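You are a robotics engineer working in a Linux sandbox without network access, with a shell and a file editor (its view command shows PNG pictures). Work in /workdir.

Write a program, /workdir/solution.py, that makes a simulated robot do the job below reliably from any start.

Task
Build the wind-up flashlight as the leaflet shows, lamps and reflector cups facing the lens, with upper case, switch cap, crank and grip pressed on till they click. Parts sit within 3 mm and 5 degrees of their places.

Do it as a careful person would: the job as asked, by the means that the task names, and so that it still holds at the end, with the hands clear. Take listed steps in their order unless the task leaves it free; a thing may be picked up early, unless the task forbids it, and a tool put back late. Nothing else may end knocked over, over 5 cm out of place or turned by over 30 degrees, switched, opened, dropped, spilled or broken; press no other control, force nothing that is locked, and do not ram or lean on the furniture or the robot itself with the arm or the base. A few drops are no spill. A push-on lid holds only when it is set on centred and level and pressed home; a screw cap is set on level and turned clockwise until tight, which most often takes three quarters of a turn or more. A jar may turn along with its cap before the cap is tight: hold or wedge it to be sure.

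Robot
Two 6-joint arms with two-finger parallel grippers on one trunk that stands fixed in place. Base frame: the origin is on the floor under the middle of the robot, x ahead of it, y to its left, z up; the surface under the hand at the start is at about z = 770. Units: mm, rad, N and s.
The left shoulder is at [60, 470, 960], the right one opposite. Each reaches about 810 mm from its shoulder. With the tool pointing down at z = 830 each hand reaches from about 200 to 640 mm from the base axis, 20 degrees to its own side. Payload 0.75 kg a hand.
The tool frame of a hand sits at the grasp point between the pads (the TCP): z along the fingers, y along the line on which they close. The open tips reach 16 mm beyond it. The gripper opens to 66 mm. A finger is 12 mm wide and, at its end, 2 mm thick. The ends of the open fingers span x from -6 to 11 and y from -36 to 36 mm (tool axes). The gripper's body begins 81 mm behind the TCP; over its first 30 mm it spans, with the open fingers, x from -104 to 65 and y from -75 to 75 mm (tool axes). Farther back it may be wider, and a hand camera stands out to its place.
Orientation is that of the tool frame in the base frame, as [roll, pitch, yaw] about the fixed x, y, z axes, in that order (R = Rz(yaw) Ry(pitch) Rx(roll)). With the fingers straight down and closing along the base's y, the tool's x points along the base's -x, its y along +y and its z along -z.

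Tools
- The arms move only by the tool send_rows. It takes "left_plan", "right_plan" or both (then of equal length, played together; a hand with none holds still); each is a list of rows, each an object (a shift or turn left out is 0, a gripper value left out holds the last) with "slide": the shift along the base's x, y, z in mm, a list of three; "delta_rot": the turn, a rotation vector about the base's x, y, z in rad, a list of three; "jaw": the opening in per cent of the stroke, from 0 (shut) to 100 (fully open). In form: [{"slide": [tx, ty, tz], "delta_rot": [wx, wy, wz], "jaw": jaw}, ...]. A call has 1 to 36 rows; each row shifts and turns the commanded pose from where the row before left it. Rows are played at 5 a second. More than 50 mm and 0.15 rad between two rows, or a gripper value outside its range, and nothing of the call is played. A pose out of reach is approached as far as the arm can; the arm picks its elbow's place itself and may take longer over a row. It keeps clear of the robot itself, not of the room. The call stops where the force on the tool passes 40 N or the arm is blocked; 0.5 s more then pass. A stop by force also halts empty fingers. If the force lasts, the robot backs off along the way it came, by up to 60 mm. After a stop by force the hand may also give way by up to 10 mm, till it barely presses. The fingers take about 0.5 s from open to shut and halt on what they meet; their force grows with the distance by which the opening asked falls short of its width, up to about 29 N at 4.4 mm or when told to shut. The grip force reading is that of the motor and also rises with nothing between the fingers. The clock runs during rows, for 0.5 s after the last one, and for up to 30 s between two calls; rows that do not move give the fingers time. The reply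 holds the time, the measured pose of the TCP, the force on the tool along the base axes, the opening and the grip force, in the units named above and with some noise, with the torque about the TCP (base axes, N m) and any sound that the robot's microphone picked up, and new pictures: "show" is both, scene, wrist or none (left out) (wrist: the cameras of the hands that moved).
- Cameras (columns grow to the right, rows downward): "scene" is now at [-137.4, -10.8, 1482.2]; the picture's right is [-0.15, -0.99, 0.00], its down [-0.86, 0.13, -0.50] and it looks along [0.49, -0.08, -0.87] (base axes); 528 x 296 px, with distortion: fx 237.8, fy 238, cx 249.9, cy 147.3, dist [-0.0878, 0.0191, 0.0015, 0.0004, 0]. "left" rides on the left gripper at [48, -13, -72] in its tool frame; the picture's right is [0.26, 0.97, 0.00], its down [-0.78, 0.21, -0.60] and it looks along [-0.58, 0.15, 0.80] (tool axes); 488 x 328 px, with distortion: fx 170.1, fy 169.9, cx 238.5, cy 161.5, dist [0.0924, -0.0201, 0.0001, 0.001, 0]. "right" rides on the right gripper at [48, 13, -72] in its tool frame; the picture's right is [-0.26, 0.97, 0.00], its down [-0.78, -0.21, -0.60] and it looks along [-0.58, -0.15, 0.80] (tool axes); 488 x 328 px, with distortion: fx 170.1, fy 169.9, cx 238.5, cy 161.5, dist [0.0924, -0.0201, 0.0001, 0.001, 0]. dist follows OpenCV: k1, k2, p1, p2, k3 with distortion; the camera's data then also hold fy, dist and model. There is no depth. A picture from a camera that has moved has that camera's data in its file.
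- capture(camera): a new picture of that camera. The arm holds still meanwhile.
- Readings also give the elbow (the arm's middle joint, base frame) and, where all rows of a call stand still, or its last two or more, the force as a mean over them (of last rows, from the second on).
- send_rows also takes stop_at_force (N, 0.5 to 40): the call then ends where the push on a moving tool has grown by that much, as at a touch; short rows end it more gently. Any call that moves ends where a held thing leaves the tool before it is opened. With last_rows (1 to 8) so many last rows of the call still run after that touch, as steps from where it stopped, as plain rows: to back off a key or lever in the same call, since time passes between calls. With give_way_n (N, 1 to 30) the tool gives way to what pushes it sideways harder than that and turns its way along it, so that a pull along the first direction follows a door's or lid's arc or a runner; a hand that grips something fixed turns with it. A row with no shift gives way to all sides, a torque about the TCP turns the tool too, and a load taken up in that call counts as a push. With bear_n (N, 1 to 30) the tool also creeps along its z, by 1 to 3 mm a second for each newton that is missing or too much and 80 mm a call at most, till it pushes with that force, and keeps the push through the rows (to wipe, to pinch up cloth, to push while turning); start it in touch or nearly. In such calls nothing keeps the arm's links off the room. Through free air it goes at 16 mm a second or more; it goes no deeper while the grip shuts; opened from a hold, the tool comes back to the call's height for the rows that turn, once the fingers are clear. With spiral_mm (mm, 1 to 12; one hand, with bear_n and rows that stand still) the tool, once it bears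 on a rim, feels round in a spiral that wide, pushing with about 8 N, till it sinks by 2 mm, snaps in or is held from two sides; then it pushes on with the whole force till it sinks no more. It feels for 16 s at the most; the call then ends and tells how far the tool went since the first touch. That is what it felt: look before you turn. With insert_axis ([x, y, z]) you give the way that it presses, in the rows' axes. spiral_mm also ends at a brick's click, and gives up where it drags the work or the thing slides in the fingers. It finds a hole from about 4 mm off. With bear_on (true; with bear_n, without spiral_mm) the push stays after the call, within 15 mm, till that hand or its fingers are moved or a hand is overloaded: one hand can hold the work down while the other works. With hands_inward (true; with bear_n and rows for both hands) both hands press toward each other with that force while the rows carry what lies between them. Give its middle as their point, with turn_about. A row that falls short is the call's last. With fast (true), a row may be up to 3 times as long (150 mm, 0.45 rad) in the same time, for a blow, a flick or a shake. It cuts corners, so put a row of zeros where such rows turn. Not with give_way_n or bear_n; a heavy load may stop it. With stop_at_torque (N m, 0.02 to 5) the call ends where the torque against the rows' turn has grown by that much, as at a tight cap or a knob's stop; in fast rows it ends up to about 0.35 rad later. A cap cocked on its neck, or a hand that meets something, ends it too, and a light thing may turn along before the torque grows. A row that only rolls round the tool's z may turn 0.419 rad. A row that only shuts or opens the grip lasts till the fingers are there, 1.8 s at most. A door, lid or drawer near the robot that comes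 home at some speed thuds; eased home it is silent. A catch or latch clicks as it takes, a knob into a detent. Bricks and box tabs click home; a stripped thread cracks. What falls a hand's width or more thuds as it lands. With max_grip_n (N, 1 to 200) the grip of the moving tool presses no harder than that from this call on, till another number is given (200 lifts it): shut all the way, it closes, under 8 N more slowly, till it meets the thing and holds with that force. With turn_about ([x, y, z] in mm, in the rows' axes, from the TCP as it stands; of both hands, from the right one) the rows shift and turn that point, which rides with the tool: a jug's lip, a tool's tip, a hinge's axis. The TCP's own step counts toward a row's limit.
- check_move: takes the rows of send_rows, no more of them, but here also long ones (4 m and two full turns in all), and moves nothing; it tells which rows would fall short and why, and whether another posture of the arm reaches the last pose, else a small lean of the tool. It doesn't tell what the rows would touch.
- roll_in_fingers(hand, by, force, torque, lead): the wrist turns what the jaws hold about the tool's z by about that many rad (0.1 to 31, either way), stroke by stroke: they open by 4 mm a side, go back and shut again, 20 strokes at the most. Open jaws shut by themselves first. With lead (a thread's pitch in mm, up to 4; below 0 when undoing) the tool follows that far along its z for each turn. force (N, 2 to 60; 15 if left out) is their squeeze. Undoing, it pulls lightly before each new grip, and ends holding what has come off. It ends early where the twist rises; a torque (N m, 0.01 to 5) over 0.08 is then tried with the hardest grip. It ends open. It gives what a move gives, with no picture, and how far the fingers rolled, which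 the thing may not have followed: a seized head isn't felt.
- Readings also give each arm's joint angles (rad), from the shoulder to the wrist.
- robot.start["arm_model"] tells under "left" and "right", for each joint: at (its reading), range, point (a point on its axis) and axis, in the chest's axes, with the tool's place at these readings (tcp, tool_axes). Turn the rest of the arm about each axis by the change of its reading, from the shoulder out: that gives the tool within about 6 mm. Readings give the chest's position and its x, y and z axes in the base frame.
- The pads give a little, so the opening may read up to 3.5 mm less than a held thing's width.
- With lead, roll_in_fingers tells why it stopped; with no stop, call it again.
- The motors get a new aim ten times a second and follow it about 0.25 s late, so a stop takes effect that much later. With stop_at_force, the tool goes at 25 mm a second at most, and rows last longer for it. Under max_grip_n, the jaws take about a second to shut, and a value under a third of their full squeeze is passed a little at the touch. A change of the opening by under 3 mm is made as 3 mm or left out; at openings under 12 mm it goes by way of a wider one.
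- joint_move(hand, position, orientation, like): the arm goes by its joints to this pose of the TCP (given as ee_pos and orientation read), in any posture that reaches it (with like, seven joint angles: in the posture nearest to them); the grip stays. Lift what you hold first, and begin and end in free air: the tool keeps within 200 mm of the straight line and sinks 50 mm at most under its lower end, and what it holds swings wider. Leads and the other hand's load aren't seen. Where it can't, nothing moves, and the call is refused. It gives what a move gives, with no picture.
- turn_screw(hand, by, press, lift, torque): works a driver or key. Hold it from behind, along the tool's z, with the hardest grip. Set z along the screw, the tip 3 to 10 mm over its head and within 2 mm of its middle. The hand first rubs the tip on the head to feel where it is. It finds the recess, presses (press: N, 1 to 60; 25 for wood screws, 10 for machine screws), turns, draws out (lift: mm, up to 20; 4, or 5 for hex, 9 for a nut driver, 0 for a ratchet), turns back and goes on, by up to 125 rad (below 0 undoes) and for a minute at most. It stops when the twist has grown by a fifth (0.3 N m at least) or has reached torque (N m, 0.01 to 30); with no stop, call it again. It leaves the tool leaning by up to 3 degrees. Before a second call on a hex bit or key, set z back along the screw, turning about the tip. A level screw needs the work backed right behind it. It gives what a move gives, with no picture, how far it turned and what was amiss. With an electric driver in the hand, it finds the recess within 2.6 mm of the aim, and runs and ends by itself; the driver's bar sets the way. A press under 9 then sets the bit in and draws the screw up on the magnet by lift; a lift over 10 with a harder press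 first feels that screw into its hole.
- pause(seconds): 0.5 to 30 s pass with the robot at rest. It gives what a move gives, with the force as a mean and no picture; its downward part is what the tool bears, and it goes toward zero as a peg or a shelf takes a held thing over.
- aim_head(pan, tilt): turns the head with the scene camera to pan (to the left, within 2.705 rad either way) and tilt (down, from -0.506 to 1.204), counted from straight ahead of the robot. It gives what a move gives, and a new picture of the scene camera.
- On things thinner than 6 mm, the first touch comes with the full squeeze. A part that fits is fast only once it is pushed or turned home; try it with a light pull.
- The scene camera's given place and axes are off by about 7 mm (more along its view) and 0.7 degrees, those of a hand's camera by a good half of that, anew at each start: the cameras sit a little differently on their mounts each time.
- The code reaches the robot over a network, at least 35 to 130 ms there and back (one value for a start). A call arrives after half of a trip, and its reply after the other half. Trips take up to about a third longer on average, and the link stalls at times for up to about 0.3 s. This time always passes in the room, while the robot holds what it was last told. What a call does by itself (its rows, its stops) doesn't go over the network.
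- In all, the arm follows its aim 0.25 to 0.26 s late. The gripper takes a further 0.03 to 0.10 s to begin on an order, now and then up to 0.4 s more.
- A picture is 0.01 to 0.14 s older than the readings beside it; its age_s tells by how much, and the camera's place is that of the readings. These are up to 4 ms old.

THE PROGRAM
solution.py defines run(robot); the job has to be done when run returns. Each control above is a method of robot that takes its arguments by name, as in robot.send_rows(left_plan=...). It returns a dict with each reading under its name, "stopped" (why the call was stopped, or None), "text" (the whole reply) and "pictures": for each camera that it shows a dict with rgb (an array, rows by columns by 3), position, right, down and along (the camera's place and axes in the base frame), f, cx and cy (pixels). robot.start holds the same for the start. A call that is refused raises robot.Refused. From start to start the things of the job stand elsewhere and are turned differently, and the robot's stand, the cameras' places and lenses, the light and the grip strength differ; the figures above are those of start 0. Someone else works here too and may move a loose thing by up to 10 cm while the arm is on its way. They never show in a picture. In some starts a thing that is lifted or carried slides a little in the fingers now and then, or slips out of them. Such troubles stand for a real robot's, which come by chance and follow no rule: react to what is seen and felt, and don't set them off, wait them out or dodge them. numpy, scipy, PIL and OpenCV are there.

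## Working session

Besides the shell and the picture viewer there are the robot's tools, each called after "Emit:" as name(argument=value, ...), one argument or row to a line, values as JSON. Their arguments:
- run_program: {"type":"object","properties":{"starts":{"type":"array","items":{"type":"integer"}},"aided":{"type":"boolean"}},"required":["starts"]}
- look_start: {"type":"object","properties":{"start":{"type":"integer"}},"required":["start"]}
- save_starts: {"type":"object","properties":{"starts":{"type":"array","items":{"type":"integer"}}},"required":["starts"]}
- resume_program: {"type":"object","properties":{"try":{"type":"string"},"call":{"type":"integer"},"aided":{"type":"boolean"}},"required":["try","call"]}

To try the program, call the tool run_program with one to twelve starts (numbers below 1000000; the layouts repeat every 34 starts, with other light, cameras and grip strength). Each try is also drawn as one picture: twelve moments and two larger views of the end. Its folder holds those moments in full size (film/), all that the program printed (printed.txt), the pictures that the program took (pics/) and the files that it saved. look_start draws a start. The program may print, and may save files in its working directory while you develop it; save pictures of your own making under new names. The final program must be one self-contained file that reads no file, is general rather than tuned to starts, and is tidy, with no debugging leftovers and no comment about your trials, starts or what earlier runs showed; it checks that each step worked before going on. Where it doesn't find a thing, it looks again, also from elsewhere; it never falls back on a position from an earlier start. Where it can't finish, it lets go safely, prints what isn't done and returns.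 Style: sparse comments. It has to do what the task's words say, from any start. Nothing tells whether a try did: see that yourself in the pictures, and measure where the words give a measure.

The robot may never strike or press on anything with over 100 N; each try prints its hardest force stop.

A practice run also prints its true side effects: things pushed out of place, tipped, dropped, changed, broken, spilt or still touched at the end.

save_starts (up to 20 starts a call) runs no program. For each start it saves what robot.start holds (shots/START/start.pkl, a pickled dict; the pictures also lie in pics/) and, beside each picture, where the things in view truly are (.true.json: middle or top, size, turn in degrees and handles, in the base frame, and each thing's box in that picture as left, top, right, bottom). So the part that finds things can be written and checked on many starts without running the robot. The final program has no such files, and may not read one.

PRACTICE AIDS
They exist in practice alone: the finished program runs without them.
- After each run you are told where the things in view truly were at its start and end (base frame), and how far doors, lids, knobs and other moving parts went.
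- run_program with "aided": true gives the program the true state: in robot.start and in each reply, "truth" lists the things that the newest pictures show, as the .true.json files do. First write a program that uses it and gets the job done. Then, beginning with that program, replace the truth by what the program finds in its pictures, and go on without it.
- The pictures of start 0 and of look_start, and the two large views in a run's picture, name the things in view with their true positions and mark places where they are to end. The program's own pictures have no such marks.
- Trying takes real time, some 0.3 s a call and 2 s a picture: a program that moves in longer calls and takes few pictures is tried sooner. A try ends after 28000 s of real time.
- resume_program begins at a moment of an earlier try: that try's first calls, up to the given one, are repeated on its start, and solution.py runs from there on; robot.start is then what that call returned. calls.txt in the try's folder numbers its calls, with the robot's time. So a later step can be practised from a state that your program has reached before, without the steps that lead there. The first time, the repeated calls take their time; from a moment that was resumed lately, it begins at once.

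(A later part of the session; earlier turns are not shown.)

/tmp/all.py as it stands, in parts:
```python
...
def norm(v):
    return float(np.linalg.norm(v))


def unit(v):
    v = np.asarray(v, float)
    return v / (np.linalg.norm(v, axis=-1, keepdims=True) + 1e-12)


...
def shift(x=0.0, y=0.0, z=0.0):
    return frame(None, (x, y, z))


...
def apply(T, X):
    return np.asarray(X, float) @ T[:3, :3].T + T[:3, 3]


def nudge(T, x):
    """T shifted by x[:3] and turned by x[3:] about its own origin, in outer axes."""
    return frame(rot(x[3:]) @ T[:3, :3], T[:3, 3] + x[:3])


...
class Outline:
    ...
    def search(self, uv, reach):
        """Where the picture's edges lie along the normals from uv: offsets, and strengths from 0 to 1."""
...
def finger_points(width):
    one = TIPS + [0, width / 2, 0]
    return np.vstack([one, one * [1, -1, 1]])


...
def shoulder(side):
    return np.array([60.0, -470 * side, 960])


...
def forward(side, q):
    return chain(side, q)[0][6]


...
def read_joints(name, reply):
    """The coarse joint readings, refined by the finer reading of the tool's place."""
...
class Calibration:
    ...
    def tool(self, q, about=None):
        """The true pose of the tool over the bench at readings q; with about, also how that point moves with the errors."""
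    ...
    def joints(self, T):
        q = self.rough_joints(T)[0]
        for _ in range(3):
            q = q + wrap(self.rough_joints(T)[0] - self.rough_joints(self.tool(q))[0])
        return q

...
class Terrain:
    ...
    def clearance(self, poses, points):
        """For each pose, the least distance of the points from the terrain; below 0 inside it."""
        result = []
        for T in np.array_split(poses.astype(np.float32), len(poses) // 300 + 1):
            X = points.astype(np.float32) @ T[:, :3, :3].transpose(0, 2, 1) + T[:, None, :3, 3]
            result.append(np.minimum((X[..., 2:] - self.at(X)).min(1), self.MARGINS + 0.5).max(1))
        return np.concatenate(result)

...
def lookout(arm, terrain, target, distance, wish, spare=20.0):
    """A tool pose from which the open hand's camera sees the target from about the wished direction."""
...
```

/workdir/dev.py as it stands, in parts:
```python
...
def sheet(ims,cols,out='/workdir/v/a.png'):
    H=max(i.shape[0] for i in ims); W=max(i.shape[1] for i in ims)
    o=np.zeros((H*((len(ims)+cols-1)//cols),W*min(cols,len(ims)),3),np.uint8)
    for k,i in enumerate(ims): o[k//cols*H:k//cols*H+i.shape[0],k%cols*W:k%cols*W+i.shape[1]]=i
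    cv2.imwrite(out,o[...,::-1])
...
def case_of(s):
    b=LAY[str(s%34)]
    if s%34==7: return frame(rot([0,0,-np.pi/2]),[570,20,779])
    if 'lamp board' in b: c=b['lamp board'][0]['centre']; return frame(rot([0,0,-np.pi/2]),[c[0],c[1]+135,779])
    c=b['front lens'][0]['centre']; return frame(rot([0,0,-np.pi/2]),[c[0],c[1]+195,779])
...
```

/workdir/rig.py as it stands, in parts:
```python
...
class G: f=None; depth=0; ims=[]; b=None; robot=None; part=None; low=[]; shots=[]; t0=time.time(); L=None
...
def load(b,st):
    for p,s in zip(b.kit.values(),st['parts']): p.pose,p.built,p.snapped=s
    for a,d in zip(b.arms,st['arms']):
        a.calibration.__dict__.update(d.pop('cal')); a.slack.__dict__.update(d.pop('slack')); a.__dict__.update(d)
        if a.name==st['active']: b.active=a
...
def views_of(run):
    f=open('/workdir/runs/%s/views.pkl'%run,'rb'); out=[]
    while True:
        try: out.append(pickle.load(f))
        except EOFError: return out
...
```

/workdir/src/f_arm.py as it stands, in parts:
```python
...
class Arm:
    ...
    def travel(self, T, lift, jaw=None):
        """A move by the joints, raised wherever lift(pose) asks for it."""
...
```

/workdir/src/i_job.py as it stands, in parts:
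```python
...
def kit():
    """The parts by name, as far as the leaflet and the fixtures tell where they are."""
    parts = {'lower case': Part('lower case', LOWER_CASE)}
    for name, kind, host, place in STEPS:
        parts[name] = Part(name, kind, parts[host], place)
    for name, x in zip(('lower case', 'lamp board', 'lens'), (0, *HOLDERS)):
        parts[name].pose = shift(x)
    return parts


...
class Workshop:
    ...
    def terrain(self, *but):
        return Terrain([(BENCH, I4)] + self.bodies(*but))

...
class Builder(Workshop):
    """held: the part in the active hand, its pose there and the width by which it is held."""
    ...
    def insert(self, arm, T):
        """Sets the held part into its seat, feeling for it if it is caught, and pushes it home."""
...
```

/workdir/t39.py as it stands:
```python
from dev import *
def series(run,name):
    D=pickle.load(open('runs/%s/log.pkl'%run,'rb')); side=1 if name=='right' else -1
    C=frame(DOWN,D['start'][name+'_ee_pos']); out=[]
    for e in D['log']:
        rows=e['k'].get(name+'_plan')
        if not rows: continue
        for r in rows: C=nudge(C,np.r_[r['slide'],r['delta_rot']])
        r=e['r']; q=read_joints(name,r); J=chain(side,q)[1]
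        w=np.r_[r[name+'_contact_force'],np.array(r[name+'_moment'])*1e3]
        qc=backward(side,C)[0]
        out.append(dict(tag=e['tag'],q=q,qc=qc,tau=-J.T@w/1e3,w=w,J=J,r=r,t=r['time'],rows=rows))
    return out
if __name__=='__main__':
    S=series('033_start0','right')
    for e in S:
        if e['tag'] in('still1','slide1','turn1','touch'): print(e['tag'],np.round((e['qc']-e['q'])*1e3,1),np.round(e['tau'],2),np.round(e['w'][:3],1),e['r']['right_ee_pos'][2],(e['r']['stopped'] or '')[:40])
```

```bash
cd /workdir; cat > t40.py <<'EOF'
from t39 import *
np.set_printoptions(precision=2)
segs=[]
for run in '033_start0','033_start9','033_start15':
    for name in 'left','right':
        S=series(run,name)
        for k in range(4):
            E=[e for e in S if e['tag']=='slide%d'%k]
            segs.append((run,name,k,E))
# free regression per pose: w on lead
for run,name,k,E in segs[4:8]:
    X=np.array([e['qc']-e['q'] for e in E])*1e3; W=np.array([e['w'] for e in E]); X-=X.mean(0); W=W-W.mean(0)
    A=np.linalg.lstsq(X[:,:3],W,rcond=None)[0]
    print(run,name,k,'resid',(W-X[:,:3]@A).std(0),'raw',W.std(0))
    J=E[0]['J']
    print('  J3^T F per lead',(-J[:3,:3].T@A[:,:3].T*1).round(0).tolist())
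    print('  mean w',np.array([e['w'] for e in E]).mean(0))
for run,name,k,E in segs:
    X=np.array([e['qc']-e['q'] for e in E])*1e3; X-=X.mean(0)
    T=np.array([-e['J'][:3,:3].T@e['w'][:3] for e in E])/1e3; m=T.mean(0); T-=m
    K=(X[:,:3]*T).sum(0)/(X[:,:3]**2).sum(0)
    print(run,name,k,'K',(K*1e3).round(0),'res',(T-K*X[:,:3]).std(0),'sd',T.std(0),'mean',m,'ptp lead',np.ptp(X,axis=0).round(0))
EOF
python t40.py
```

```text
033_start0 right 0 resid [ 0.71  0.68  0.39 53.99 54.52 22.18] raw [ 2.03  1.92  1.57 93.46 74.93 23.11]
  J3^T F per lead [[17.0, 0.0, -2.0], [-31.0, 46.0, 77.0], [-50.0, -21.0, 167.0]]
  mean w [ 1.51  1.31 -0.95  0.91 26.36 -5.45]
033_start0 right 1 resid [ 1.01  1.11  0.61 42.37 43.87 17.9 ] raw [ 2.7   3.02  1.96 85.93 82.86 19.71]
  J3^T F per lead [[129.0, -0.0, 1.0], [-56.0, 70.0, 122.0], [-160.0, 19.0, 176.0]]
  mean w [ 0.75  0.77 -0.49 -7.27 -1.36 -5.  ]
033_start0 right 2 resid [ 1.07  0.9   0.87 38.54 65.54 43.  ] raw [ 2.08  2.05  1.88 55.08 90.16 66.45]
  J3^T F per lead [[23.0, 17.0, 22.0], [4.0, 57.0, 28.0], [-19.0, -24.0, 83.0]]
  mean w [ 0.05  0.41 -0.71 -4.55  7.27  4.55]
033_start0 right 3 resid [ 0.8   0.49  0.57 33.48 66.86 24.42] raw [  1.3    0.67   2.54  47.85 110.74  25.47]
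  J3^T F per lead [[1.0, 6.0, -2.0], [-32.0, 42.0, 63.0], [-6.0, 3.0, 112.0]]
  mean w [  0.65   0.25  -0.75  20.91  17.73 -13.18]
033_start0 left 0 K [ 32.  70. 126.] res [0.18 0.54 0.47] sd [0.18 0.97 1.1 ] mean [ 0.11 -0.28  0.15] ptp lead [ 8. 29. 25.  1. 17.  7.]
033_start0 left 1 K [ 19.  78. 150.] res [0.26 0.7  0.41] sd [0.26 1.17 1.15] mean [ 0.03 -0.54 -0.34] ptp lead [ 7. 36. 23.  6. 15.  7.]
033_start0 left 2 K [ 47. 113. 136.] res [0.25 0.44 0.48] sd [0.29 1.22 1.11] mean [-0.03 -0.7  -0.  ] ptp lead [  10.   28.   22. 2672.   49. 2674.]
033_start0 left 3 K [ -1.  82. 134.] res [0.12 0.4  0.24] sd [0.12 0.73 1.06] mean [ 0.06 -0.24  0.13] ptp lead [10. 22. 20.  3. 12. 20.]
033_start0 right 0 K [ 18.  57. 161.] res [0.15 0.52 0.42] sd [0.15 0.69 1.11] mean [ 0.03 -0.25  0.43] ptp lead [10. 27. 20.  1. 14.  9.]
033_start0 right 1 K [129.  55. 192.] res [0.3  0.93 0.55] sd [0.36 1.19 1.37] mean [-0.02 -0.22  0.12] ptp lead [ 7. 38. 25.  5. 13. 10.]
033_start0 right 2 K [-8. 60. 77.] res [0.34 0.45 0.55] sd [0.34 0.8  0.74] mean [-0.13 -0.32 -0.15] ptp lead [ 16.  37.  25. 519. 129. 520.]
033_start0 right 3 K [  5.  76. 112.] res [0.13 0.44 0.29] sd [0.13 0.69 0.92] mean [-0.   -0.15  0.08] ptp lead [ 8. 22. 26.  5. 15.  8.]
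033_start9 left 0 K [ 44.  79. 127.] res [0.2  0.56 0.54] sd [0.22 0.96 0.98] mean [-0.   -0.39  0.07] ptp lead [ 8. 28. 19.  2. 15.  7.]
033_start9 left 1 K [ 23.  65. 148.] res [0.26 0.56 0.31] sd [0.27 1.   0.87] mean [ 0.07 -0.57 -0.25] ptp lead [ 9. 36. 21.  6. 12.  9.]
033_start9 left 2 K [ 91. 101. 177.] res [0.23 0.4  0.38] sd [0.32 1.11 1.04] mean [ 0.05 -0.71  0.04] ptp lead [  10.   28.   15. 2998.   56. 2997.]
033_start9 left 3 K [  3.  60. 131.] res [0.15 0.45 0.38] sd [0.15 0.66 0.94] mean [ 0.01 -0.17  0.28] ptp lead [10. 23. 18.  2. 14. 12.]
033_start9 right 0 K [ 22.  66. 180.] res [0.17 0.45 0.31] sd [0.18 0.7  0.96] mean [-0.05 -0.22  0.54] ptp lead [10. 27. 15.  1. 11.  9.]
033_start9 right 1 K [ 56.  62. 165.] res [0.31 0.67 0.36] sd [0.33 1.05 1.06] mean [-0.01 -0.42 -0.03] ptp lead [ 8. 37. 20.  7. 13.  8.]
033_start9 right 2 K [-10. 108. 149.] res [0.29 0.51 0.43] sd [0.29 1.2  1.02] mean [ 0.07 -0.39 -0.12] ptp lead [  15.   28.   21. 1769.  126. 1774.]
033_start9 right 3 K [11. 93. 39.] res [0.32 0.27 0.51] sd [0.33 0.83 0.71] mean [-0.1  -0.36 -0.06] ptp lead [ 13.  27.  41. 156. 119. 181.]
033_start15 left 0 K [ 65.  73. 156.] res [0.18 0.58 0.49] sd [0.22 0.97 1.16] mean [-0.04 -0.28  0.08] ptp lead [ 8. 29. 18.  1. 10.  7.]
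033_start15 left 1 K [ 41.  71. 181.] res [0.31 0.71 0.31] sd [0.32 1.09 1.14] mean [ 0.   -0.55 -0.42] ptp lead [ 8. 34. 19.  5. 12.  6.]
033_start15 left 2 K [-14. 116. 159.] res [0.23 0.51 0.31] sd [0.23 1.19 1.18] mean [-0.01 -0.67  0.01] ptp lead [  10.   26.   19. 2928.   66. 2925.]
033_start15 left 3 K [ 17.  66. 138.] res [0.13 0.48 0.35] sd [0.13 0.67 1.09] mean [-0.02 -0.25  0.12] ptp lead [ 8. 20. 20.  1. 12.  6.]
033_start15 right 0 K [ -7.  67. 157.] res [0.17 0.48 0.32] sd [0.17 0.72 0.99] mean [-0.02 -0.26  0.47] ptp lead [ 8. 26. 18.  1. 13.  7.]
033_start15 right 1 K [ 51.  64. 162.] res [0.29 0.64 0.47] sd [0.3  1.05 1.02] mean [ 0.09 -0.36  0.01] ptp lead [ 6. 36. 18.  7. 13.  7.]
033_start15 right 2 K [-30.  63.  59.] res [0.31 0.41 0.55] sd [0.33 0.81 0.64] mean [-0.16 -0.37 -0.06] ptp lead [ 16.  33.  21. 534. 127. 533.]
033_start15 right 3 K [  4.  77. 114.] res [0.11 0.39 0.38] sd [0.11 0.65 0.84] mean [-0.02 -0.13  0.11] ptp lead [ 9. 20. 19.  4. 13.  9.]
```

```bash
cd /workdir; cat > t41.py <<'EOF'
import re,glob,numpy as np,collections
for fn in sorted(glob.glob('runs/032_start*/log.txt')):
    ctx=None; prev=None; H=collections.defaultdict(list)
    for l in open(fn):
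        m=re.search(r'> (grasp|insert|put_down|press)',l)
        if m: ctx=m[1]
        k=re.search(r'\. (\w) (\w*) \d+ pad (\S+) w(\S+) F(\S+)',l)
        if k:
            z=float(k[3].split(',')[2]); F=float(k[5].split(',')[2])
            if k[2]=='lower' and ctx=='grasp' and prev-z>0.8: H[k[1]].append(F)
            if k[2]=='rise' and z-prev>1: H[k[1]+'up'].append(F)
            prev=z
    print(fn[5:17],*['%s %s'%(k,np.percentile(v,[5,50,95,100]).round(0)) for k,v in sorted(H.items())])
EOF
python t41.py; for s in 2 7 9 12 15 29 30; do python lv.py 032_$s 0 2000 1 | grep -B1 "! grasp Trouble('the fingers are blocked" | grep lower | sed "s/^/$s: /" | cut -c1-150; done
```

```text
032_start0/l l [0. 2. 3. 4.] lup [-5. -3.  0.  0.] r [-1.  1.  2.  3.] rup [-4. -2.  0.  1.]
032_start12/ l [-1.  1.  2.  2.] lup [-4. -2. -0.  0.] r [-1.  1.  2.  3.] rup [-4. -2. -0.  1.]
032_start15/ l [0. 1. 2. 2.] lup [-4. -2.  0.  0.] r [-0.  1.  2.  3.] rup [-4. -2.  0.  0.]
032_start2/l l [0. 2. 3. 3.] lup [-4. -2.  0.  1.] r [0. 2. 3. 3.] rup [-4. -3.  0.  0.]
032_start29/ l [-1.  1.  2.  2.] lup [-4. -2.  0.  1.] r [2. 2. 3. 3.] rup [-4. -3.  0.  1.]
032_start30/ l [1. 2. 2. 3.] lup [-4. -3.  0.  1.] r [1. 2. 2. 2.] rup [-4. -2.  0.  0.]
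032_start7/l l [0. 2. 3. 3.] lup [-4. -2.  0.  2.] r [-1.  1.  3.  4.] rup [-4. -2.  1.  2.]
032_start9/l l [1. 2. 3. 3.] lup [-4. -2.  1.  2.] r [0. 1. 2. 2.] rup [-2. -2.  1.  1.]
2: 248 l lower -145.7,62.7,10.7 z 10.7|2 8.6|1 6.8|0 12.7|-0 12.6|-1 > -144.3,64.2 w17.4
2: 452 r lower 86.3,-49.7,13.4 z 13.4|0 13.4|0 13.3|0 > 86.1,-49.4 w20.7
7: 544 r lower 266.5,64.9,2.1 z 2.1|-1 -0.3|2 -0.9|1 -1.2|2 0.4|1 > 265.9,66.0 w53.9
9: 477 r lower 193.8,0.8,32.5 z 32.5|1 32.3|2 > 193.9,0.7 w53.9
12: 101 l lower -278.1,19.5,18.5 z 18.5|2 16.1|0 16.2|1 16.1|0 > -277.5,20.5 w21.2
12: 730 r lower 239.6,-53.8,33.0 z 33.0|4 32.8|4 32.6|4 > 239.2,-53.1 w54.0
12: 745 r lower 239.1,-53.6,31.3 z 31.3|2 30.8|2 29.5|2 28.9|2 27.5|2 26.2|2 26.0|1 25.7|2 > 239.2,-53.9 w53.8
12: 1226 r lower 20.5,7.6,64.2 z 64.2|-2 64.2|-2 > 20.6,7.5 w23.8
12: 1274 r lower 19.3,1.4,59.2 z 59.2|0 58.0|1 57.8|0 57.7|1 > 18.9,1.7 w24.0
15: 357 r lower 136.2,0.1,30.8 z 30.8|-1 28.3|-0 26.3|1 25.5|2 27.5|1 27.4|0 > 135.8,0.1 w54.0
15: 506 r lower 193.4,-0.1,31.2 z 31.2|1 31.2|2 31.0|2 > 193.2,-0.1 w53.8
29: 58 l lower -121.5,34.3,22.7 z 22.7|-1 22.8|-1 22.5|-0 > -120.6,35.4 w15.1
30: 58 l lower -27.2,-167.5,16.4 z 16.4|1 16.1|2 16.0|3 15.7|2 15.5|2 14.3|1 13.8|2 13.1|2 12.2|2 11.3|2 11.2|2 11.1|2 > -26.3,-167.8 w30.0
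30: 351 l lower -288.7,48.5,21.3 z 21.3|13 > -288.7,48.5 w14.6
```

```bash
cd /workdir; cat > mat.py <<'EOF'
import sys; from rig import *
for run in sys.argv[1:]:
    last=None; out=[]; L=int(run.split('_')[1])%34; B=inv(case_of(L))
    for e in views_of(run.replace('_','_start')):
        for n,ref in ('lower case',(0,0)),('assembly board',(0,-60)):
            if n in e['truth']:
                t=e['truth'][n][0]; c=apply(B,t['centre'])[:2]-ref
                if last is None or norm(c-last)>1.6: out.append('%d:%s y%.0f'%(e['n'],f1(c,0),t['yaw']+90)); last=c
                break
    print(run,' '.join(out))
EOF
python mat.py 032_0 032_2 032_7 032_9 032_12 032_15 032_29 032_30; python lv.py 032_15 510 600 1 | grep -v "~ \(locate\|inspect\|right_way\)" | cut -c1-260
```

```text
032_0 21:0,0 y0 614:-2,1 y0 617:-5,2 y2
032_2 22:0,0 y0
032_7 22:0,0 y0 743:0,2 y0 803:3,-3 y0 1044:1,-2 y0
032_9 21:0,0 y0 694:2,1 y0 846:4,1 y0 957:6,1 y0
032_12 21:0,0 y0 673:1,-2 y0
032_15 21:0,0 y0 515:-23,2 y1
032_29 21:0,0 y0 729:-5,4 y1
032_30 21:0,0 y0 560:-11,4 y1
515 < inspect False lens@195.6,0.2,16.0 t0 TRUE 170.0,6.0,16.0 t8
515 > survey
553 > take_stock .
553 < take_stock -
560 < inspect True lens@168.7,5.9,15.9 t3 TRUE 170.0,6.0,16.0 t8
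560 > grasp right lens@168.7,5.9,15.9 t3 T(6.9,0.0,39.0 l30) 48.00
562 ~ grasp lens sup 0.40/0.33 n76 at 168.6,6.0,15.9 t3.5  TRUE 170.0,6.0,16.0 t8
564 ~ grasp lens sup 0.44/0.33 n74 at 168.7,6.1,15.9 t3.3  TRUE 170.0,6.0,16.0 t8
568 r lower 166.6,5.8,30.1 z 30.1|1 26.9|1 26.3|1 > 166.8,5.6 w53.8
575 r grip 165.9,6.9,25.8 z 25.8|3 > 165.9,6.9 w46.8
580 ~ in_hand lens sup 0.39/0.33 n64 at 71.4,-2.0,51.8 t0.0  TRUE 73.0,-2.0,53.0 t5
580 ~ in_hand lens sup 0.43/0.33 n112 at 71.0,-1.9,52.5 t10.9  TRUE 73.0,-2.0,53.0 t5
582 ~ in_hand lens sup 0.27/0.33 n65 at 71.8,1.4,44.2 t0.5  TRUE 73.0,1.0,45.0 t4
582 ~ in_hand lens sup 0.24/0.33 n112 at 69.5,1.5,44.8 t5.2  TRUE 73.0,1.0,45.0 t4
588 r lower 69.3,3.1,48.3 z 48.3|2 44.2|0 38.9|-0 > 70.5,0.6 w46.8
591 r grip 69.4,-0.3,37.7 z 37.7|-0 > 69.4,-0.3 w50.8
```

```bash
cd /workdir; awk '$1>=500 && $1<=516' runs/032_start15/log.txt | cut -c1-170; echo; awk '$1>=540 && $1<=562' runs/032_start30/log.txt | cut -c1-170 | grep -v "~"; ls runs/032_start15/pics | wc -l
```

```text
 500     . r shot 1 pad 197.6,-3.1,38.9 w53.8 F8,3,-2  
 500     ~ place_view score 0.31 0.2,0.5,-0.0,0.1,-0.0,-0.0
 500     ~ grasp lens sup 0.43/0.33 n76 d 0.2,0.1,-0.0,-0.0,0.1,-0.2 at 195.6,0.2,16.0 t0.3  TRUE 195.0,0.0,15.0 t0 y-90.0
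 501     . r line 2 pad 193.9,-0.1,39.5 w53.8 F7,4,-2  
 502     . r shot 1 pad 193.9,0.1,39.6 w53.8 F7,3,-2  
 502     ~ place_view score 0.33 0.0,0.4,0.1,0.1,-0.0,-0.0
 502     ~ grasp lens sup 0.58/0.33 n74 d 0.0,-0.0,-0.0,0.0,0.1,-0.0 at 195.6,0.2,16.0 t0.3  TRUE 195.0,0.0,15.0 t0 y-90.0
 503     . r settle 2 pad 193.7,-0.9,32.9 w53.8 F4,2,-0  
 504     . r settle 2 pad 195.1,0.2,32.3 w53.8 F1,1,0  
 505     . r settle 2 pad 194.8,0.8,32.1 w53.8 F1,1,1  
 505   > lower 0.5,0.0,16.0 194.1,0.2,25.9 0.80
 506      . r lower 2 pad 193.4,-0.1,31.2 w53.8 F2,0,1  
 507      . r lower 2 pad 193.1,-0.0,31.2 w53.8 F1,1,2  
 508      . r lower 1 pad 193.2,-0.1,31.0 w53.8 F1,1,2  
 508   < lower 5.09 F2
 508  ! grasp Trouble('the fingers are blocked')
 508 ! move Trouble('the fingers are blocked')
 508 PRINT lens: the fingers are blocked
 508 > seek lens@195.6,0.2,16.0 t0
 508  > inspect lens@195.6,0.2,16.0 t0 195.6,0.2,16.0
 508   > close_views 195.6,0.2,16.0
 509      . r travel 35 pad 235.0,-25.1,36.6 w65.8 F2,1,2  
 510      . r shot 1 pad 235.1,-25.2,36.2 w65.8 F0,1,2  
 510      ~ place_view score 0.37 0.1,-0.4,0.1,-0.0,-0.0,0.0
 511      . r travel 23 pad 222.1,39.1,32.6 w65.8 F-0,-0,2  
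 512      . r shot 1 pad 222.2,39.1,32.2 w65.8 F-1,-1,2  
 512      ~ place_view score 0.28 0.3,0.4,-0.2,0.1,-0.0,-0.0
 514      . r travel 45 pad 157.7,-28.0,14.9 w65.8 F-1,-1,2  
 515      . r shot 1 pad 157.7,-28.0,14.6 w65.8 F-0,0,1  
 515      ~ place_view score 0.02 -0.2,1.0,1.2,0.1,0.1,-0.0
 515     ~ locate lens sup 0.26/0.33 n309 at 195.3,0.1,15.9 t0 
 515     ~ inspect lens sup 0.25/0.33 n311 d -0.1,-0.2,0.4,-0.1,0.3,0.2 at 195.5,0.0,16.3 t0.0  TRUE 170.0,6.0,16.0 t8 y-89.0
 515  < inspect False lens@195.6,0.2,16.0 t0 TRUE 170.0,6.0,16.0 t8 y-89.0
 515    ~ locate lens sup 0.07/0.33 n342 at 118.0,5.4,15.6 t0 
 515    ~ locate lens sup 0.09/0.33 n274 at 168.3,4.8,15.1 t0 
 515    ~ locate lens sup 0.09/0.33 n274 at 168.3,4.7,15.0 t0 
 515    ~ locate lens sup 0.22/0.33 n99 at 57.7,108.7,8.0 t14 
 515    ~ find lens none 
 515  > survey
 516     . r travel 23 pad 520.1,-219.4,189.4 w65.8 F4,1,0  

 540     . r travel 31 pad 75.1,-69.2,74.6 w65.8 F-1,-4,0  
 541     . r shot 1 pad 75.1,-69.2,74.4 w65.8 F-2,-2,1  
 542     . r travel 29 pad 73.4,-134.7,86.1 w65.8 F-2,-3,-1  
 543     . r shot 1 pad 73.4,-134.7,86.2 w65.8 F-2,-2,-1  
 544     . r travel 29 pad 191.1,-169.7,81.8 w65.8 F1,2,2  
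 545     . r shot 1 pad 191.2,-169.7,81.6 w65.8 F0,0,2  
 546     . r travel 13 pad 359.1,-154.9,78.6 w65.8 F0,-1,2  
 547     . r shot 1 pad 359.1,-155.0,78.6 w65.8 F0,-0,1  
 548     . r travel 14 pad 274.1,-45.4,67.3 w65.8 F-0,-0,3  
 549     . r shot 1 pad 274.3,-45.4,66.8 w65.8 F0,1,2  
 550     . r travel 15 pad 202.0,-2.7,74.0 w65.8 F1,1,2  
 551     . r shot 1 pad 202.0,-2.8,73.8 w65.8 F1,1,3  
 552     . r travel 25 pad 192.8,54.8,86.6 w65.8 F5,4,-1  
 553     . r shot 1 pad 193.0,54.6,86.6 w65.8 F5,3,-0  
 553  > take_stock .
 553  < take_stock - 
 553  > inspect reflector@None 79.8,22.4,6.1 1.00
 553   > close_views 79.8,22.4,6.1
 554      . r travel 8 pad 88.0,20.8,42.9 w65.8 F-1,-2,1  
 555      . r shot 1 pad 88.0,20.7,42.7 w65.8 F-1,-1,1  
 556      . r travel 26 pad 84.3,64.1,32.1 w65.8 F1,1,3  
 557      . r shot 1 pad 84.4,64.0,31.8 w65.8 F0,0,2  
 559      . r travel 45 pad 74.0,2.1,54.3 w65.8 F-4,-6,-0  
 560      . r shot 1 pad 73.9,2.1,54.3 w65.8 F-4,-6,0  
 560  < inspect False reflector@None TRUE 49.0,4.0,19.0 t0 y-89.0
 560  > inspect reflector@None 324.2,64.9,-2.9 1.00
 560   > close_views 324.2,64.9,-2.9
 561      . r travel 17 pad 335.0,36.2,18.2 w65.8 F0,1,3  
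 562      . r shot 1 pad 335.2,36.1,17.9 w65.8 F1,0,2  
484
```

```bash
cd /workdir; cat > t42.py <<'EOF'
from rig import *
for run,ns in ('032_start15',(510,512,515)),('032_start30',(555,557,560)),('032_start29',(0,)):
    V=views_of(run); ims=[]
    for e in V:
        if e['n'] in ns:
            T=e['tool']; print(run,e['n'],'q',e['shot'][1],'z',T[:3,2],'x',T[:3,0],'tcp',T[:3,3],'score %.2f'%e['score'])
            ims.append(cv2.imdecode(e['png'],1)[::-1,::-1])
    if ims: sheet(ims,3,'v/%s.png'%run)
EOF
python t42.py; grep -n "^51[2-5] " runs/032_start15/calls.txt; grep -n "^5\(5[7-9]\|60\) " runs/032_start30/calls.txt; python lv.py 032_29 655 735 2 | grep -v "~" | cut -c1-330
```

```text
032_start15 510 q [ 0.71  0.89  0.95 -0.22  1.42 -0.27] z [ 0.21 -0.   -0.98] x [ 0.85 -0.5   0.18] tcp [231.39 -24.1   51.75] score 0.37
032_start15 512 q [ 0.65  0.85  1.04 -0.2   1.07 -1.86] z [ 0.    0.21 -0.98] x [0.51 0.84 0.18] tcp [221.61  34.8   47.88] score 0.28
032_start15 515 q [ 0.73  0.79  1.22 -0.01  0.89  1.79] z [-0.18  0.14 -0.97] x [-0.86 -0.51  0.09] tcp [161.18 -29.62  30.09] score 0.02
032_start30 555 q [ 0.82  0.89  0.91  0.17  1.2  -0.53] z [-0.2  -0.   -0.98] x [ 0.95 -0.25 -0.19] tcp [90.53 20.84 58.81] score 0.44
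032_start30 557 q [ 0.87  0.82  1.16 -0.19  0.77 -2.15] z [-0.21  0.36 -0.91] x [0.04 0.93 0.36] tcp [87.34 57.38 46.07] score 0.24
032_start30 560 q [ 0.96  0.86  0.95 -0.18  1.2   1.82] z [-0.01  0.24 -0.97] x [-0.71 -0.69 -0.16] tcp [74.47 -1.21 70.01] score 0.03
512:512 1080.2 s send_rows
513:513 1088.2 s send_rows
514:514 1090.7 s send_rows
515:515 1091.5 s send_rows
557:557 1161.0 s send_rows
558:558 1169.1 s send_rows
559:559 1171.4 s send_rows
560:560 1172.2 s send_rows
656 r travel 97.2,-24.1,75.0|1,1,2 w65.9
657 r shot 97.2,-24.1,74.6|1,0,3 w65.9
659 r travel 54.9,-89.6,65.6|1,1,2 w65.9
660 r shot 55.1,-89.9,64.5|2,2,3 w65.9
661 r travel 53.2,-81.9,105.4|2,1,1 w65.9
662 r shot 53.3,-82.0,105.2|1,1,1 w65.9
663 r travel 198.8,-184.4,82.8|5,5,-2 w65.9
664 r shot 198.8,-184.5,82.9|5,6,-2 w65.9
665 r travel 263.0,-98.9,85.9|-0,-1,1 w65.9
666 r shot 263.3,-98.8,85.5|-1,-1,1 w65.9
667 r travel 309.9,-33.1,100.2|8,4,-1 w65.9
668 r shot 309.9,-33.2,100.2|9,3,-0 w65.9
669 r travel 244.8,-9.8,103.4|-8,-6,-1 w65.9
670 r shot 245.0,-9.5,103.5|-8,-5,-1 w65.9
671 r travel 156.8,-10.5,93.0|2,2,2 w65.9
672 r shot 156.9,-10.6,92.5|2,2,2 w65.9
672 > take_stock .
672 < take_stock -
673 r travel 174.3,-154.0,25.8|-2,-2,2 w65.9
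674 r shot 174.3,-154.0,25.8|-1,-1,1 w65.9
675 r travel 147.9,-102.0,28.0|0,2,2 w65.9
676 r shot 148.1,-102.2,27.5|1,1,1 w65.9
678 r travel 113.1,-181.0,24.6|-1,-1,1 w65.9
679 r shot 113.1,-181.1,24.4|-2,-1,1 w65.9
679 < inspect False lamp board@None
680 r travel 493.9,-249.0,193.5|4,1,1 w65.9
681 l travel -171.1,-154.2,37.0|-3,2,2 w65.9
682 l shot -171.0,-154.1,36.9|-3,2,1 w65.9
683 l travel -88.3,-142.3,47.4|-2,2,1 w65.9
684 l shot -88.0,-142.1,47.3|-3,3,1 w65.9
685 l travel -161.4,-71.7,38.9|-1,-1,2 w65.9
686 l shot -161.5,-71.8,38.8|-0,2,2 w65.9
686 < inspect False lamp board@None
687 l travel -328.3,41.9,37.6|-6,2,2 w65.9
688 l shot -328.3,42.0,37.5|-6,2,1 w65.9
689 l travel -291.4,60.8,51.2|1,0,3 w65.9
690 l shot -291.4,60.7,51.0|0,0,2 w65.9
692 l travel -343.4,71.4,36.3|-1,-0,2 w65.9
693 l shot -343.3,70.8,35.3|-2,-1,2 w65.9
693 < inspect False lamp board@None
694 l travel -366.1,-246.2,200.6|5,0,0 w65.9
695 r travel 206.5,-77.0,46.0|-2,-3,1 w65.9
696 r shot 206.4,-76.9,46.0|-4,-3,1 w65.9
697 r travel 227.2,-17.5,49.3|-9,-4,0 w65.9
698 r shot 227.4,-17.2,49.2|-8,-4,0 w65.9
700 r travel 170.9,-84.0,33.5|2,1,3 w65.9
701 r shot 171.1,-84.5,32.4|2,1,2 w65.9
701 < inspect False lamp board@None
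702 r travel 314.7,-13.1,22.4|0,0,2 w65.9
703 r shot 314.7,-13.2,22.2|0,0,2 w65.9
705 r travel 318.5,34.5,40.2|-3,-4,27 w66.1
706 r shot 318.5,35.1,40.3|-3,-3,26 w66.1
708 r travel 281.0,-11.9,8.9|1,0,2 284.3,-8.8,28.8|-6,-4,1 w65.9
710 r shot 284.2,-8.7,28.7|-6,-4,1 w65.9
710 < inspect False lamp board@None
710 > survey
711 r travel 494.2,-246.9,202.8|5,2,3 w65.9
712 l travel -28.7,-65.4,93.3|-7,6,0 w65.9
713 l shot -28.5,-65.6,93.1|-7,4,-0 w65.9
714 l travel -48.6,-30.0,91.4|-0,0,2 w65.9
715 l shot -48.6,-30.1,91.1|-1,-1,2 w65.9
716 l travel -69.0,-78.6,77.0|0,-0,2 w65.9
717 l shot -69.0,-78.7,76.7|1,0,2 w65.9
718 l travel -69.2,-110.8,83.1|7,-4,-2 w65.9
719 l shot -69.3,-110.9,83.2|7,-5,-1 w65.9
720 l travel -138.6,-145.0,93.3|6,-5,-2 w65.9
721 l shot -138.5,-145.1,93.3|5,-4,-1 w65.9
722 l travel -262.2,-95.7,96.8|-4,2,-0 w65.9
723 l shot -262.1,-95.7,96.8|-4,0,0 w65.9
724 l travel -331.2,3.5,83.4|1,-0,1 w65.9
725 l shot -331.2,3.4,83.1|1,-0,2 w65.9
726 l travel -185.0,25.0,86.3|2,0,2 w65.9
727 l shot -184.9,24.8,86.1|1,-0,2 w65.9
728 l travel -183.9,44.6,85.3|-1,0,1 w65.9
729 l shot -184.1,44.5,85.0|-0,1,2 w65.9
730 l travel -367.3,-247.7,189.6|4,-0,1 w65.9
731 r travel 38.5,-76.9,93.7|-1,0,2 w65.9
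732 r shot 38.3,-76.9,92.7|0,-0,3 w65.9
734 r travel 53.6,-41.8,88.7|2,1,2 w65.9
735 r shot 53.8,-41.9,88.0|1,1,2 w65.9
```

View /workdir/v/032_start15.png

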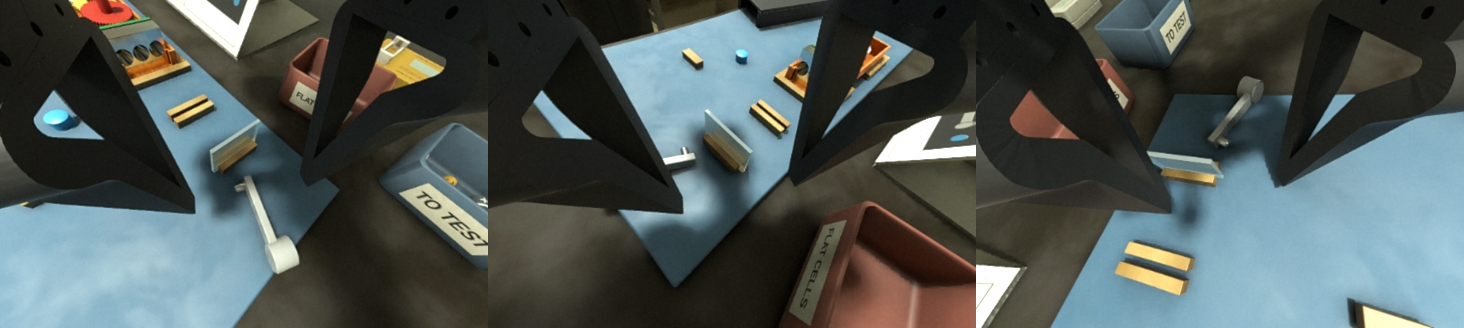

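```bash
cd /workdir; cat > t43.py <<'EOF'
from t39 import *
for run in '033_start0','033_start15':
  for name in 'left','right':
    S=series(run,name); side=1 if name=='right' else -1; t=None
    for i,e in enumerate(S):
        if e['tag'].startswith(('travel','park','down')) or e['tag'].startswith('turn') and not S[i+1]['tag'].startswith('turn'):
            d=gap(forward(side,e['qc']),forward(side,e['q']))*U
            print(run[-2:],name[0],e['tag'],len(e['rows']),'dt %.1f'%(e['t']-S[i-1]['t']),'q',e['q'],'C-M',d.round(1),' | '.join(l[:100] for l in e['r']['text'].split('\n') if l and not l.startswith(('left_','right_','time','chest','head pan','truth','left joints','right joints'))))
EOF
python t43.py
```

```text
t0 l travel0 8 dt -107.6 q [0.74 0.25 1.79 0.   1.1  0.74] C-M [-0.4 -2.  -5.6 -0.4 -0.2  0.1] 
t0 l turn0 1 dt 0.8 q [0.75 0.26 1.8  0.01 1.09 0.75] C-M [ 1.2  0.   4.8 -0.8 -1.   0.3] 
t0 l travel1 14 dt 3.4 q [0.76 0.54 1.41 0.02 0.68 1.8 ] C-M [ 2.9 -4.6  5.2 -1.4 -1.2  0. ] 
t0 l turn1 1 dt 0.9 q [0.76 0.54 1.37 0.01 0.71 1.84] C-M [ 0.9 -0.9 10.9 -1.7 -1.   0.2] 
t0 l travel2 28 dt 6.5 q [ 0.73  0.2   2.09 -0.07  0.06 -0.59] C-M [ 1.1 -0.6  8.7 -1.2 -1.3  0.3] 
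t0 l turn2 1 dt 0.8 q [ 0.73  0.14  2.13  0.02  0.03 -0.67] C-M [ 0.3  0.3  8.2 -1.1 -1.6  0.7] 
t0 l travel3 18 dt 4.2 q [ 0.34 -0.16  2.32 -0.01  0.98  0.34] C-M [-2.3 -0.6 -1.6 -0.1 -0.5  0.7] 
t0 l turn3 1 dt 0.7 q [ 0.33 -0.18  2.31  0.03  1.07  0.35] C-M [ 2.8 -0.6 -0.7 -0.  -0.5  0.2] 
t0 l park 6 dt 1.9 q [ 0.16 -0.34  2.13 -0.    1.36  0.15] C-M [ 1.9 -0.3  3.8  0.  -1.6  0.2] 
t0 r travel0 10 dt -132.8 q [0.75 0.26 1.79 0.   1.1  0.74] C-M [ 2.7  1.5  1.8  1.2 -1.3 -0.5] 
t0 r turn0 1 dt 0.8 q [0.73 0.22 1.86 0.05 1.03 0.71] C-M [ 2.1  1.4  1.9  0.9 -1.3 -0.4] 
t0 r travel1 14 dt 3.4 q [ 0.78  0.55  1.39 -0.    0.67 -0.27] C-M [ 4.2  5.4  1.8  0.8 -1.2  0. ] 
t0 r turn1 1 dt 0.8 q [ 0.76  0.55  1.4   0.05  0.69 -0.35] C-M [ 4.2  1.5  9.1  1.5 -1.4 -0.4] 
t0 r travel2 27 dt 6.0 q [0.72 0.21 2.12 0.73 0.01 1.39] C-M [ 1.4  0.6  4.4  2.1 -1.1  0.1] 
t0 r turn2 1 dt 0.8 q [0.68 0.21 2.1  0.34 0.13 1.78] C-M [ 1.7  3.6  1.3  3.4 -2.2  0.9] 
t0 r travel3 18 dt 4.2 q [ 0.36 -0.16  2.31  0.01  0.98  0.35] C-M [ -3.1  -1.2 -10.6   0.8   1.4  -0.1] 
t0 r turn3 1 dt 0.8 q [ 0.33 -0.17  2.33  0.01  0.95  0.41] C-M [-2.5  0.8 -9.6  1.3  1.   0.1] 
t0 r down 9 dt 2.4 q [ 0.36  0.11  2.44 -0.    0.6   0.35] C-M [ -2.4   1.3 -13.7   1.    1.9   0.3] 
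t0 r park 9 dt 2.4 q [ 0.17 -0.35  2.13 -0.    1.35  0.17] C-M [ -3.2  -1.  -24.9   0.9   1.2   0.1] stops so far: 2, the hardest at 58 N
15 l travel0 8 dt -114.6 q [0.75 0.26 1.79 0.   1.1  0.75] C-M [ 1.6  1.  -5.3 -0.1 -0.2 -0.2] 
15 l turn0 1 dt 0.8 q [0.75 0.26 1.8  0.   1.09 0.74] C-M [ 1.4 -0.3  3.  -0.7 -0.9  0.4] 
15 l travel1 14 dt 3.5 q [0.76 0.54 1.41 0.02 0.67 1.81] C-M [ 3.3 -4.5  4.  -1.2 -1.  -0.1] 
15 l turn1 1 dt 0.8 q [0.76 0.54 1.37 0.02 0.71 1.85] C-M [ 2.5  0.1  9.2 -1.6 -1.   0.3] 
15 l travel2 28 dt 6.4 q [ 0.73  0.2   2.1  -0.04  0.05 -0.62] C-M [ 1.6 -0.6  7.3 -1.  -1.3  0. ] 
15 l turn2 1 dt 0.8 q [ 0.72  0.14  2.14  0.15  0.02 -0.8 ] C-M [ 0.5 -1.5  5.7 -0.8 -1.4  0.4] 
15 l travel3 18 dt 4.3 q [ 0.36 -0.16  2.33  0.    0.97  0.35] C-M [ 1.3  0.8 -2.2 -0.1 -0.4  0.4] 
15 l turn3 1 dt 0.9 q [ 0.34 -0.19  2.32  0.04  1.06  0.35] C-M [ 4.6 -1.  -2.7  0.  -0.4  0.4] 
15 l park 6 dt 1.8 q [ 0.17 -0.34  2.12 -0.01  1.36  0.17] C-M [ 3.8  1.2  1.8 -0.1 -1.7  0. ] 
15 r travel0 8 dt -141.7 q [ 0.75  0.26  1.79 -0.    1.1   0.74] C-M [ 1.9  0.4  2.7  1.2 -1.2 -0.4] 
15 r turn0 1 dt 0.9 q [0.73 0.22 1.86 0.04 1.03 0.72] C-M [ 1.   1.9  2.5  1.1 -1.3 -0.2] 
15 r travel1 14 dt 3.4 q [ 0.78  0.55  1.38  0.    0.68 -0.28] C-M [ 3.1  4.7  1.8  0.9 -1.2  0. ] 
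15 r turn1 1 dt 0.8 q [ 0.76  0.55  1.39  0.05  0.69 -0.35] C-M [ 3.6  0.5  8.7  1.5 -1.1 -0.5] 
15 r travel2 27 dt 6.1 q [0.71 0.21 2.12 0.85 0.02 1.27] C-M [ 1.6 -0.3  4.8  2.  -1.5  0.1] 
15 r turn2 1 dt 0.9 q [0.68 0.2  2.1  0.36 0.14 1.77] C-M [ 3.   4.   0.9  3.4 -2.8  0.9] 
15 r travel3 18 dt 4.5 q [ 0.36 -0.16  2.32  0.    0.98  0.35] C-M [-1.5 -0.7 -9.3  1.5  1.7 -0. ] 
15 r turn3 1 dt 0.8 q [ 0.34 -0.17  2.33  0.01  0.95  0.41] C-M [ 0.2  0.6 -9.3  2.   0.9  0. ] 
15 r down 9 dt 2.5 q [0.35 0.11 2.44 0.01 0.59 0.34] C-M [ -1.7   0.4 -13.8   1.2   2.2   0.2] 
15 r park 10 dt 2.7 q [ 0.17 -0.35  2.13 -0.01  1.36  0.17] C-M [ 0.3 -1.4 -5.8  1.6  0.9 -0.3] 
```

```bash
cd /workdir; cat > t44.py <<'EOF'
from rig import *
class R0:
    start=pickle.load(open('shots/0/start.pkl','rb')); Refused=KeyError; n=0
G.robot=R0; G.f=open('/dev/null','w')
b=Builder(R0); load(b,pickle.load(open('runs/032_start15/s8.pkl','rb')))
V={e['n']:e for e in views_of('032_start15')}
for p,(T,bu) in zip(b.kit.values(),V[512]['parts']): p.pose=T
arm=b.arms[1]; arm.q=V[512]['shot'][1]; arm.width=65.9; centre=b.kit['lens'].centre
home=unit((apply(arm.calibration.room, shoulder(arm.side)) - centre) * [1, 1, 0]); ter=b.terrain()
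T=lookout(arm,ter,centre,140,rot(EZ*-100*DEG)@home*0.75+EZ,25)[0]
print('goal pad',apply(T,PAD),'q',arm.calibration.joints(T),'reached',V[515]['shot'][1])
def follow(path,**k):
    for i,q in enumerate(path):
        S=arm.calibration.tool(q); print(i,q,apply(S,PAD),'tips',ter.clearance(S[None],finger_points(66))[0].round(0),'body',ter.clearance(S[None],BODY)[0].round(0))
    raise SystemExit
arm.follow=follow; b.go(arm,T,66,ter)
EOF
python t44.py | awk 'NR<4 || NR%3==0 || NR>42'
```

```text
goal pad [154.86 -25.78  30.98] q [0.72 0.8  1.14 0.02 0.99 1.78] reached [ 0.73  0.79  1.22 -0.01  0.89  1.79]
0 [ 0.65  0.84  1.03 -0.2   1.08 -1.86] [221.72  39.16  40.02] tips 20.0 body 20.0
1 [ 0.65  0.83  1.02 -0.2   1.09 -1.87] [221.72  39.16  45.48] tips 20.0 body 20.0
4 [ 0.65  0.83  1.02 -0.2   1.1  -1.78] [220.47  37.66  48.68] tips 20.0 body 20.0
7 [ 0.65  0.82  1.03 -0.18  1.1  -1.6 ] [217.64  34.23  49.61] tips 20.0 body 20.0
10 [ 0.66  0.82  1.03 -0.17  1.1  -1.35] [213.73  29.5   50.33] tips 20.0 body 20.0
13 [ 0.66  0.81  1.04 -0.15  1.1  -1.05] [208.82  23.66  53.87] tips 16.0 body 20.0
16 [ 0.67  0.8   1.04 -0.13  1.1  -0.71] [202.98  16.99  53.74] tips 16.0 body 20.0
19 [ 0.68  0.8   1.06 -0.11  1.09 -0.35] [196.34   9.86  52.09] tips 16.0 body 20.0
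22 [ 0.69  0.8   1.07 -0.09  1.07  0.02] [189.15   2.71  46.89] tips 16.0 body 20.0
25 [ 0.69  0.79  1.08 -0.07  1.07  0.39] [181.77  -4.07  49.77] tips 15.0 body 20.0
28 [ 0.7   0.78  1.09 -0.05  1.07  0.74] [174.64 -10.16  52.26] tips 16.0 body 20.0
31 [ 0.71  0.78  1.1  -0.03  1.06  1.07] [168.17 -15.39  53.81] tips 16.0 body 20.0
34 [ 0.71  0.77  1.1  -0.01  1.06  1.35] [162.69 -19.68  54.35] tips 16.0 body 20.0
37 [0.72 0.77 1.12 0.   1.04 1.58] [158.42 -22.99  50.65] tips 20.0 body 20.0
40 [0.72 0.77 1.12 0.01 1.04 1.74] [155.51 -25.27  50.18] tips 20.0 body 20.0
41 [0.72 0.77 1.12 0.02 1.04 1.78] [154.86 -25.78  50.04] tips 20.0 body 20.0
42 [0.72 0.78 1.13 0.02 1.01 1.78] [154.86 -25.78  40.94] tips 20.0 body 20.0
43 [0.72 0.79 1.14 0.02 1.   1.78] [154.86 -25.78  34.27] tips 20.0 body 20.0
44 [0.72 0.8  1.14 0.02 0.99 1.78] [154.86 -25.78  30.98] tips 20.0 body 20.0
```

```bash
cd /workdir; cat > solution.py <<'EOF'
import sys; sys.path.insert(0,'/workdir')
from dev import *
class Spy:
    def __init__(s,r): s.r=r; s.start=r.start; s.Refused=r.Refused; s.chunk=36; s.C=None
    def send_rows(s,right_plan,**k):
        for i in range(0,len(right_plan),s.chunk):
            rows=right_plan[i:i+s.chunk]; r=s.r.send_rows(right_plan=rows,**k)
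            if s.C is not None:
                for w in rows: s.C=nudge(s.C,np.r_[w['slide'],w['delta_rot']])
                q=read_joints('right',r); print('  ',len(rows),'t %.1f'%r['time'],'q',q,'C-M',(gap(s.C,forward(1,q))*U).round(1))
        return r
def run(robot):
    R=Spy(robot); a=Arm(R,'right')
    A=shift(z=100)@forward(1,[0.65,0.85,1.04,-0.2,1.07,-1.86]); B=shift(z=100)@forward(1,[0.72,0.8,1.14,0.02,0.99,1.78])
    a.travel(A,lambda S:0); R.C=a.pose
    for chunk,T,lift in (36,B,15),(36,A,15),(9,B,15),(9,A,15),(36,B,0),(36,A,0):
        R.chunk=chunk; print(chunk,lift); a.travel(T,lambda S:lift); print(' miss',(gap(a.pose,T)*U).round(1))
EOF
```

```text
(no output)
```

Emit:
run_program(
  starts=[15],
  aided=true,
)

```text
start 15: the program ran to its end; ended at 70 s after 19 calls; force stops 0; side effects: none; picture: runs/034_start15/film.png
truly, at the start (base frame, mm): dynamo middle [536.0, -33.0, 791.0], turned -9.0 degrees; storage cell middle [482.0, 180.0, 789.0], turned 124.0 degrees; storage cell middle [475.0, 334.0, 789.0], turned 100.0 degrees; small gear middle [548.0, 308.0, 788.0], turned -137.0 degrees; middle gear middle [587.0, 145.0, 781.0], turned -99.0 degrees; drive gear middle [403.0, 349.0, 792.0], turned 165.0 degrees; lamp board middle [520.0, -65.0, 794.0], turned -90.0 degrees; triple reflector middle [404.0, 15.0, 794.0], turned -81.0 degrees; front lens middle [520.0, -125.0, 794.0], turned -90.0 degrees; upper case middle [390.0, 130.0, 792.0], turned -104.0 degrees; switch cap middle [436.0, -20.0, 783.0], turned 66.0 degrees; winding crank middle [497.0, -180.0, 786.0], turned -114.0 degrees; crank grip middle [353.0, -200.0, 786.0], turned -178.0 degrees; assembly board middle [460.0, 70.0, 779.0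], turned -90.0 degrees; lower case middle [520.0, 70.0, 796.0], turned -90.0 degrees; new white battery middle [362.0, 480.0, 798.0], turned 147.0 degrees
truly, at the end (base frame, mm): dynamo middle [536.0, -33.0, 791.0], turned -9.0 degrees; storage cell middle [482.0, 180.0, 789.0], turned 124.0 degrees; storage cell middle [475.0, 334.0, 789.0], turned 100.0 degrees; small gear middle [548.0, 308.0, 788.0], turned -137.0 degrees; middle gear middle [587.0, 145.0, 781.0], turned -99.0 degrees; drive gear middle [403.0, 349.0, 792.0], turned 165.0 degrees; lamp board middle [520.0, -65.0, 794.0], turned -90.0 degrees; triple reflector middle [404.0, 15.0, 794.0], turned -81.0 degrees; front lens middle [520.0, -125.0, 794.0], turned -90.0 degrees; upper case middle [390.0, 130.0, 792.0], turned -104.0 degrees; switch cap middle [436.0, -20.0, 783.0], turned 66.0 degrees; winding crank middle [497.0, -180.0, 786.0], turned -114.0 degrees; crank grip middle [353.0, -200.0, 786.0], turned -178.0 degrees; flat battery box middle [658.0, -135.0, 791.0], turned -81.0 degrees; test battery box middle [642.0, -280.0, 791.0], turned -95.0 degrees; test key middle [760.0, -219.0, 795.0], slid to -0.0 (shut 0.0, open 2.0)
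truly, parts that move: test key slides from 0 (shut) to 2 (open) mm: -0 at the start, -0 to -0 on the way, -0 at the end
36 15
   36 t 14.2 q [ 0.71  0.68  0.94 -0.    1.31  1.43] C-M [-2.1  1.1 15.6  2.3 -3.   0.1]
   9 t 16.6 q [0.72 0.68 1.02 0.02 1.22 1.78] C-M [-1.1  0.5 -2.2  0.6 -2.   0. ]
 miss [-1.7 -0.7 -1.4  0.1 -0.4  0.2]
36 15
   36 t 24.5 q [ 0.66  0.71  0.91 -0.15  1.3  -1.57] C-M [ 1.6 -1.6  1.8  0.1  0.4  0.2]
   9 t 27.0 q [ 0.65  0.73  0.96 -0.17  1.23 -1.91] C-M [ 0.8 -1.7 -3.1 -0.4  0.5 -0.2]
 miss [ 0.3 -1.5 -9.8  1.6 -0.7  0.4]
9 15
   9 t 29.5 q [ 0.65  0.71  0.91 -0.14  1.31 -1.57] C-M [-1.8  1.  17.4  1.2 -0.7  0.2]
   9 t 31.9 q [ 0.67  0.7   0.92 -0.09  1.31 -0.63] C-M [-1.8  1.1 17.3  2.6 -0.9  0.2]
   9 t 34.4 q [ 0.69  0.68  0.94 -0.04  1.3   0.49] C-M [-1.2  1.3 16.6  3.1 -2.3  0.5]
   9 t 36.8 q [ 0.71  0.68  0.95 -0.    1.3   1.43] C-M [-1.7  0.6 16.5  2.2 -3.  -0.1]
   9 t 39.3 q [0.71 0.69 1.02 0.02 1.21 1.78] C-M [-2.3  0.6 -2.9  0.3 -1.9  0.3]
 miss [-0.5  0.  -4.4  0.3 -0.3 -0.3]
9 15
   9 t 41.8 q [ 0.72  0.71  0.94 -0.02  1.31  1.44] C-M [ 1.5 -1.9  1.5  1.2 -2.2  0.2]
   9 t 44.2 q [ 0.7   0.71  0.93 -0.08  1.3   0.51] C-M [ 0.4 -1.3  2.4  1.9 -1.5  0.7]
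   9 t 46.7 q [ 0.68  0.71  0.96 -0.13  1.27 -0.61] C-M [ 1.9 -0.5  9.5  2.  -0.6  0.5]
   9 t 49.1 q [ 0.66  0.71  0.93 -0.15  1.28 -1.57] C-M [ 1.9 -2.   3.1  0.2  0.3 -0.1]
   9 t 51.6 q [ 0.65  0.73  0.97 -0.17  1.23 -1.91] C-M [ 0.4 -2.2 -3.  -0.3  0.5 -0.4]
 miss [ -0.8  -0.5 -13.4   1.6  -0.6   0.9]
36 0
   36 t 59.5 q [0.71 0.69 1.03 0.01 1.22 1.65] C-M [-0.3  1.  17.5  2.  -3.2 -0.1]
   3 t 60.8 q [0.72 0.69 1.03 0.02 1.22 1.79] C-M [-0.3  0.5 17.   1.8 -3.2 -0.1]
 miss [-3.1 -0.9 -5.4 -0.1 -0.  -0.4]
36 0
   36 t 68.8 q [ 0.66  0.77  0.86 -0.17  1.33 -1.77] C-M [ 1.2 -2.5  1.5 -0.2  0.3 -0.1]
   3 t 70.1 q [ 0.65  0.77  0.85 -0.18  1.34 -1.91] C-M [ 1.  -2.3  1.5 -0.3  0.3  0.2]
 miss [ 2.   0.4  2.2 -0.1  0.1 -0.3]
```

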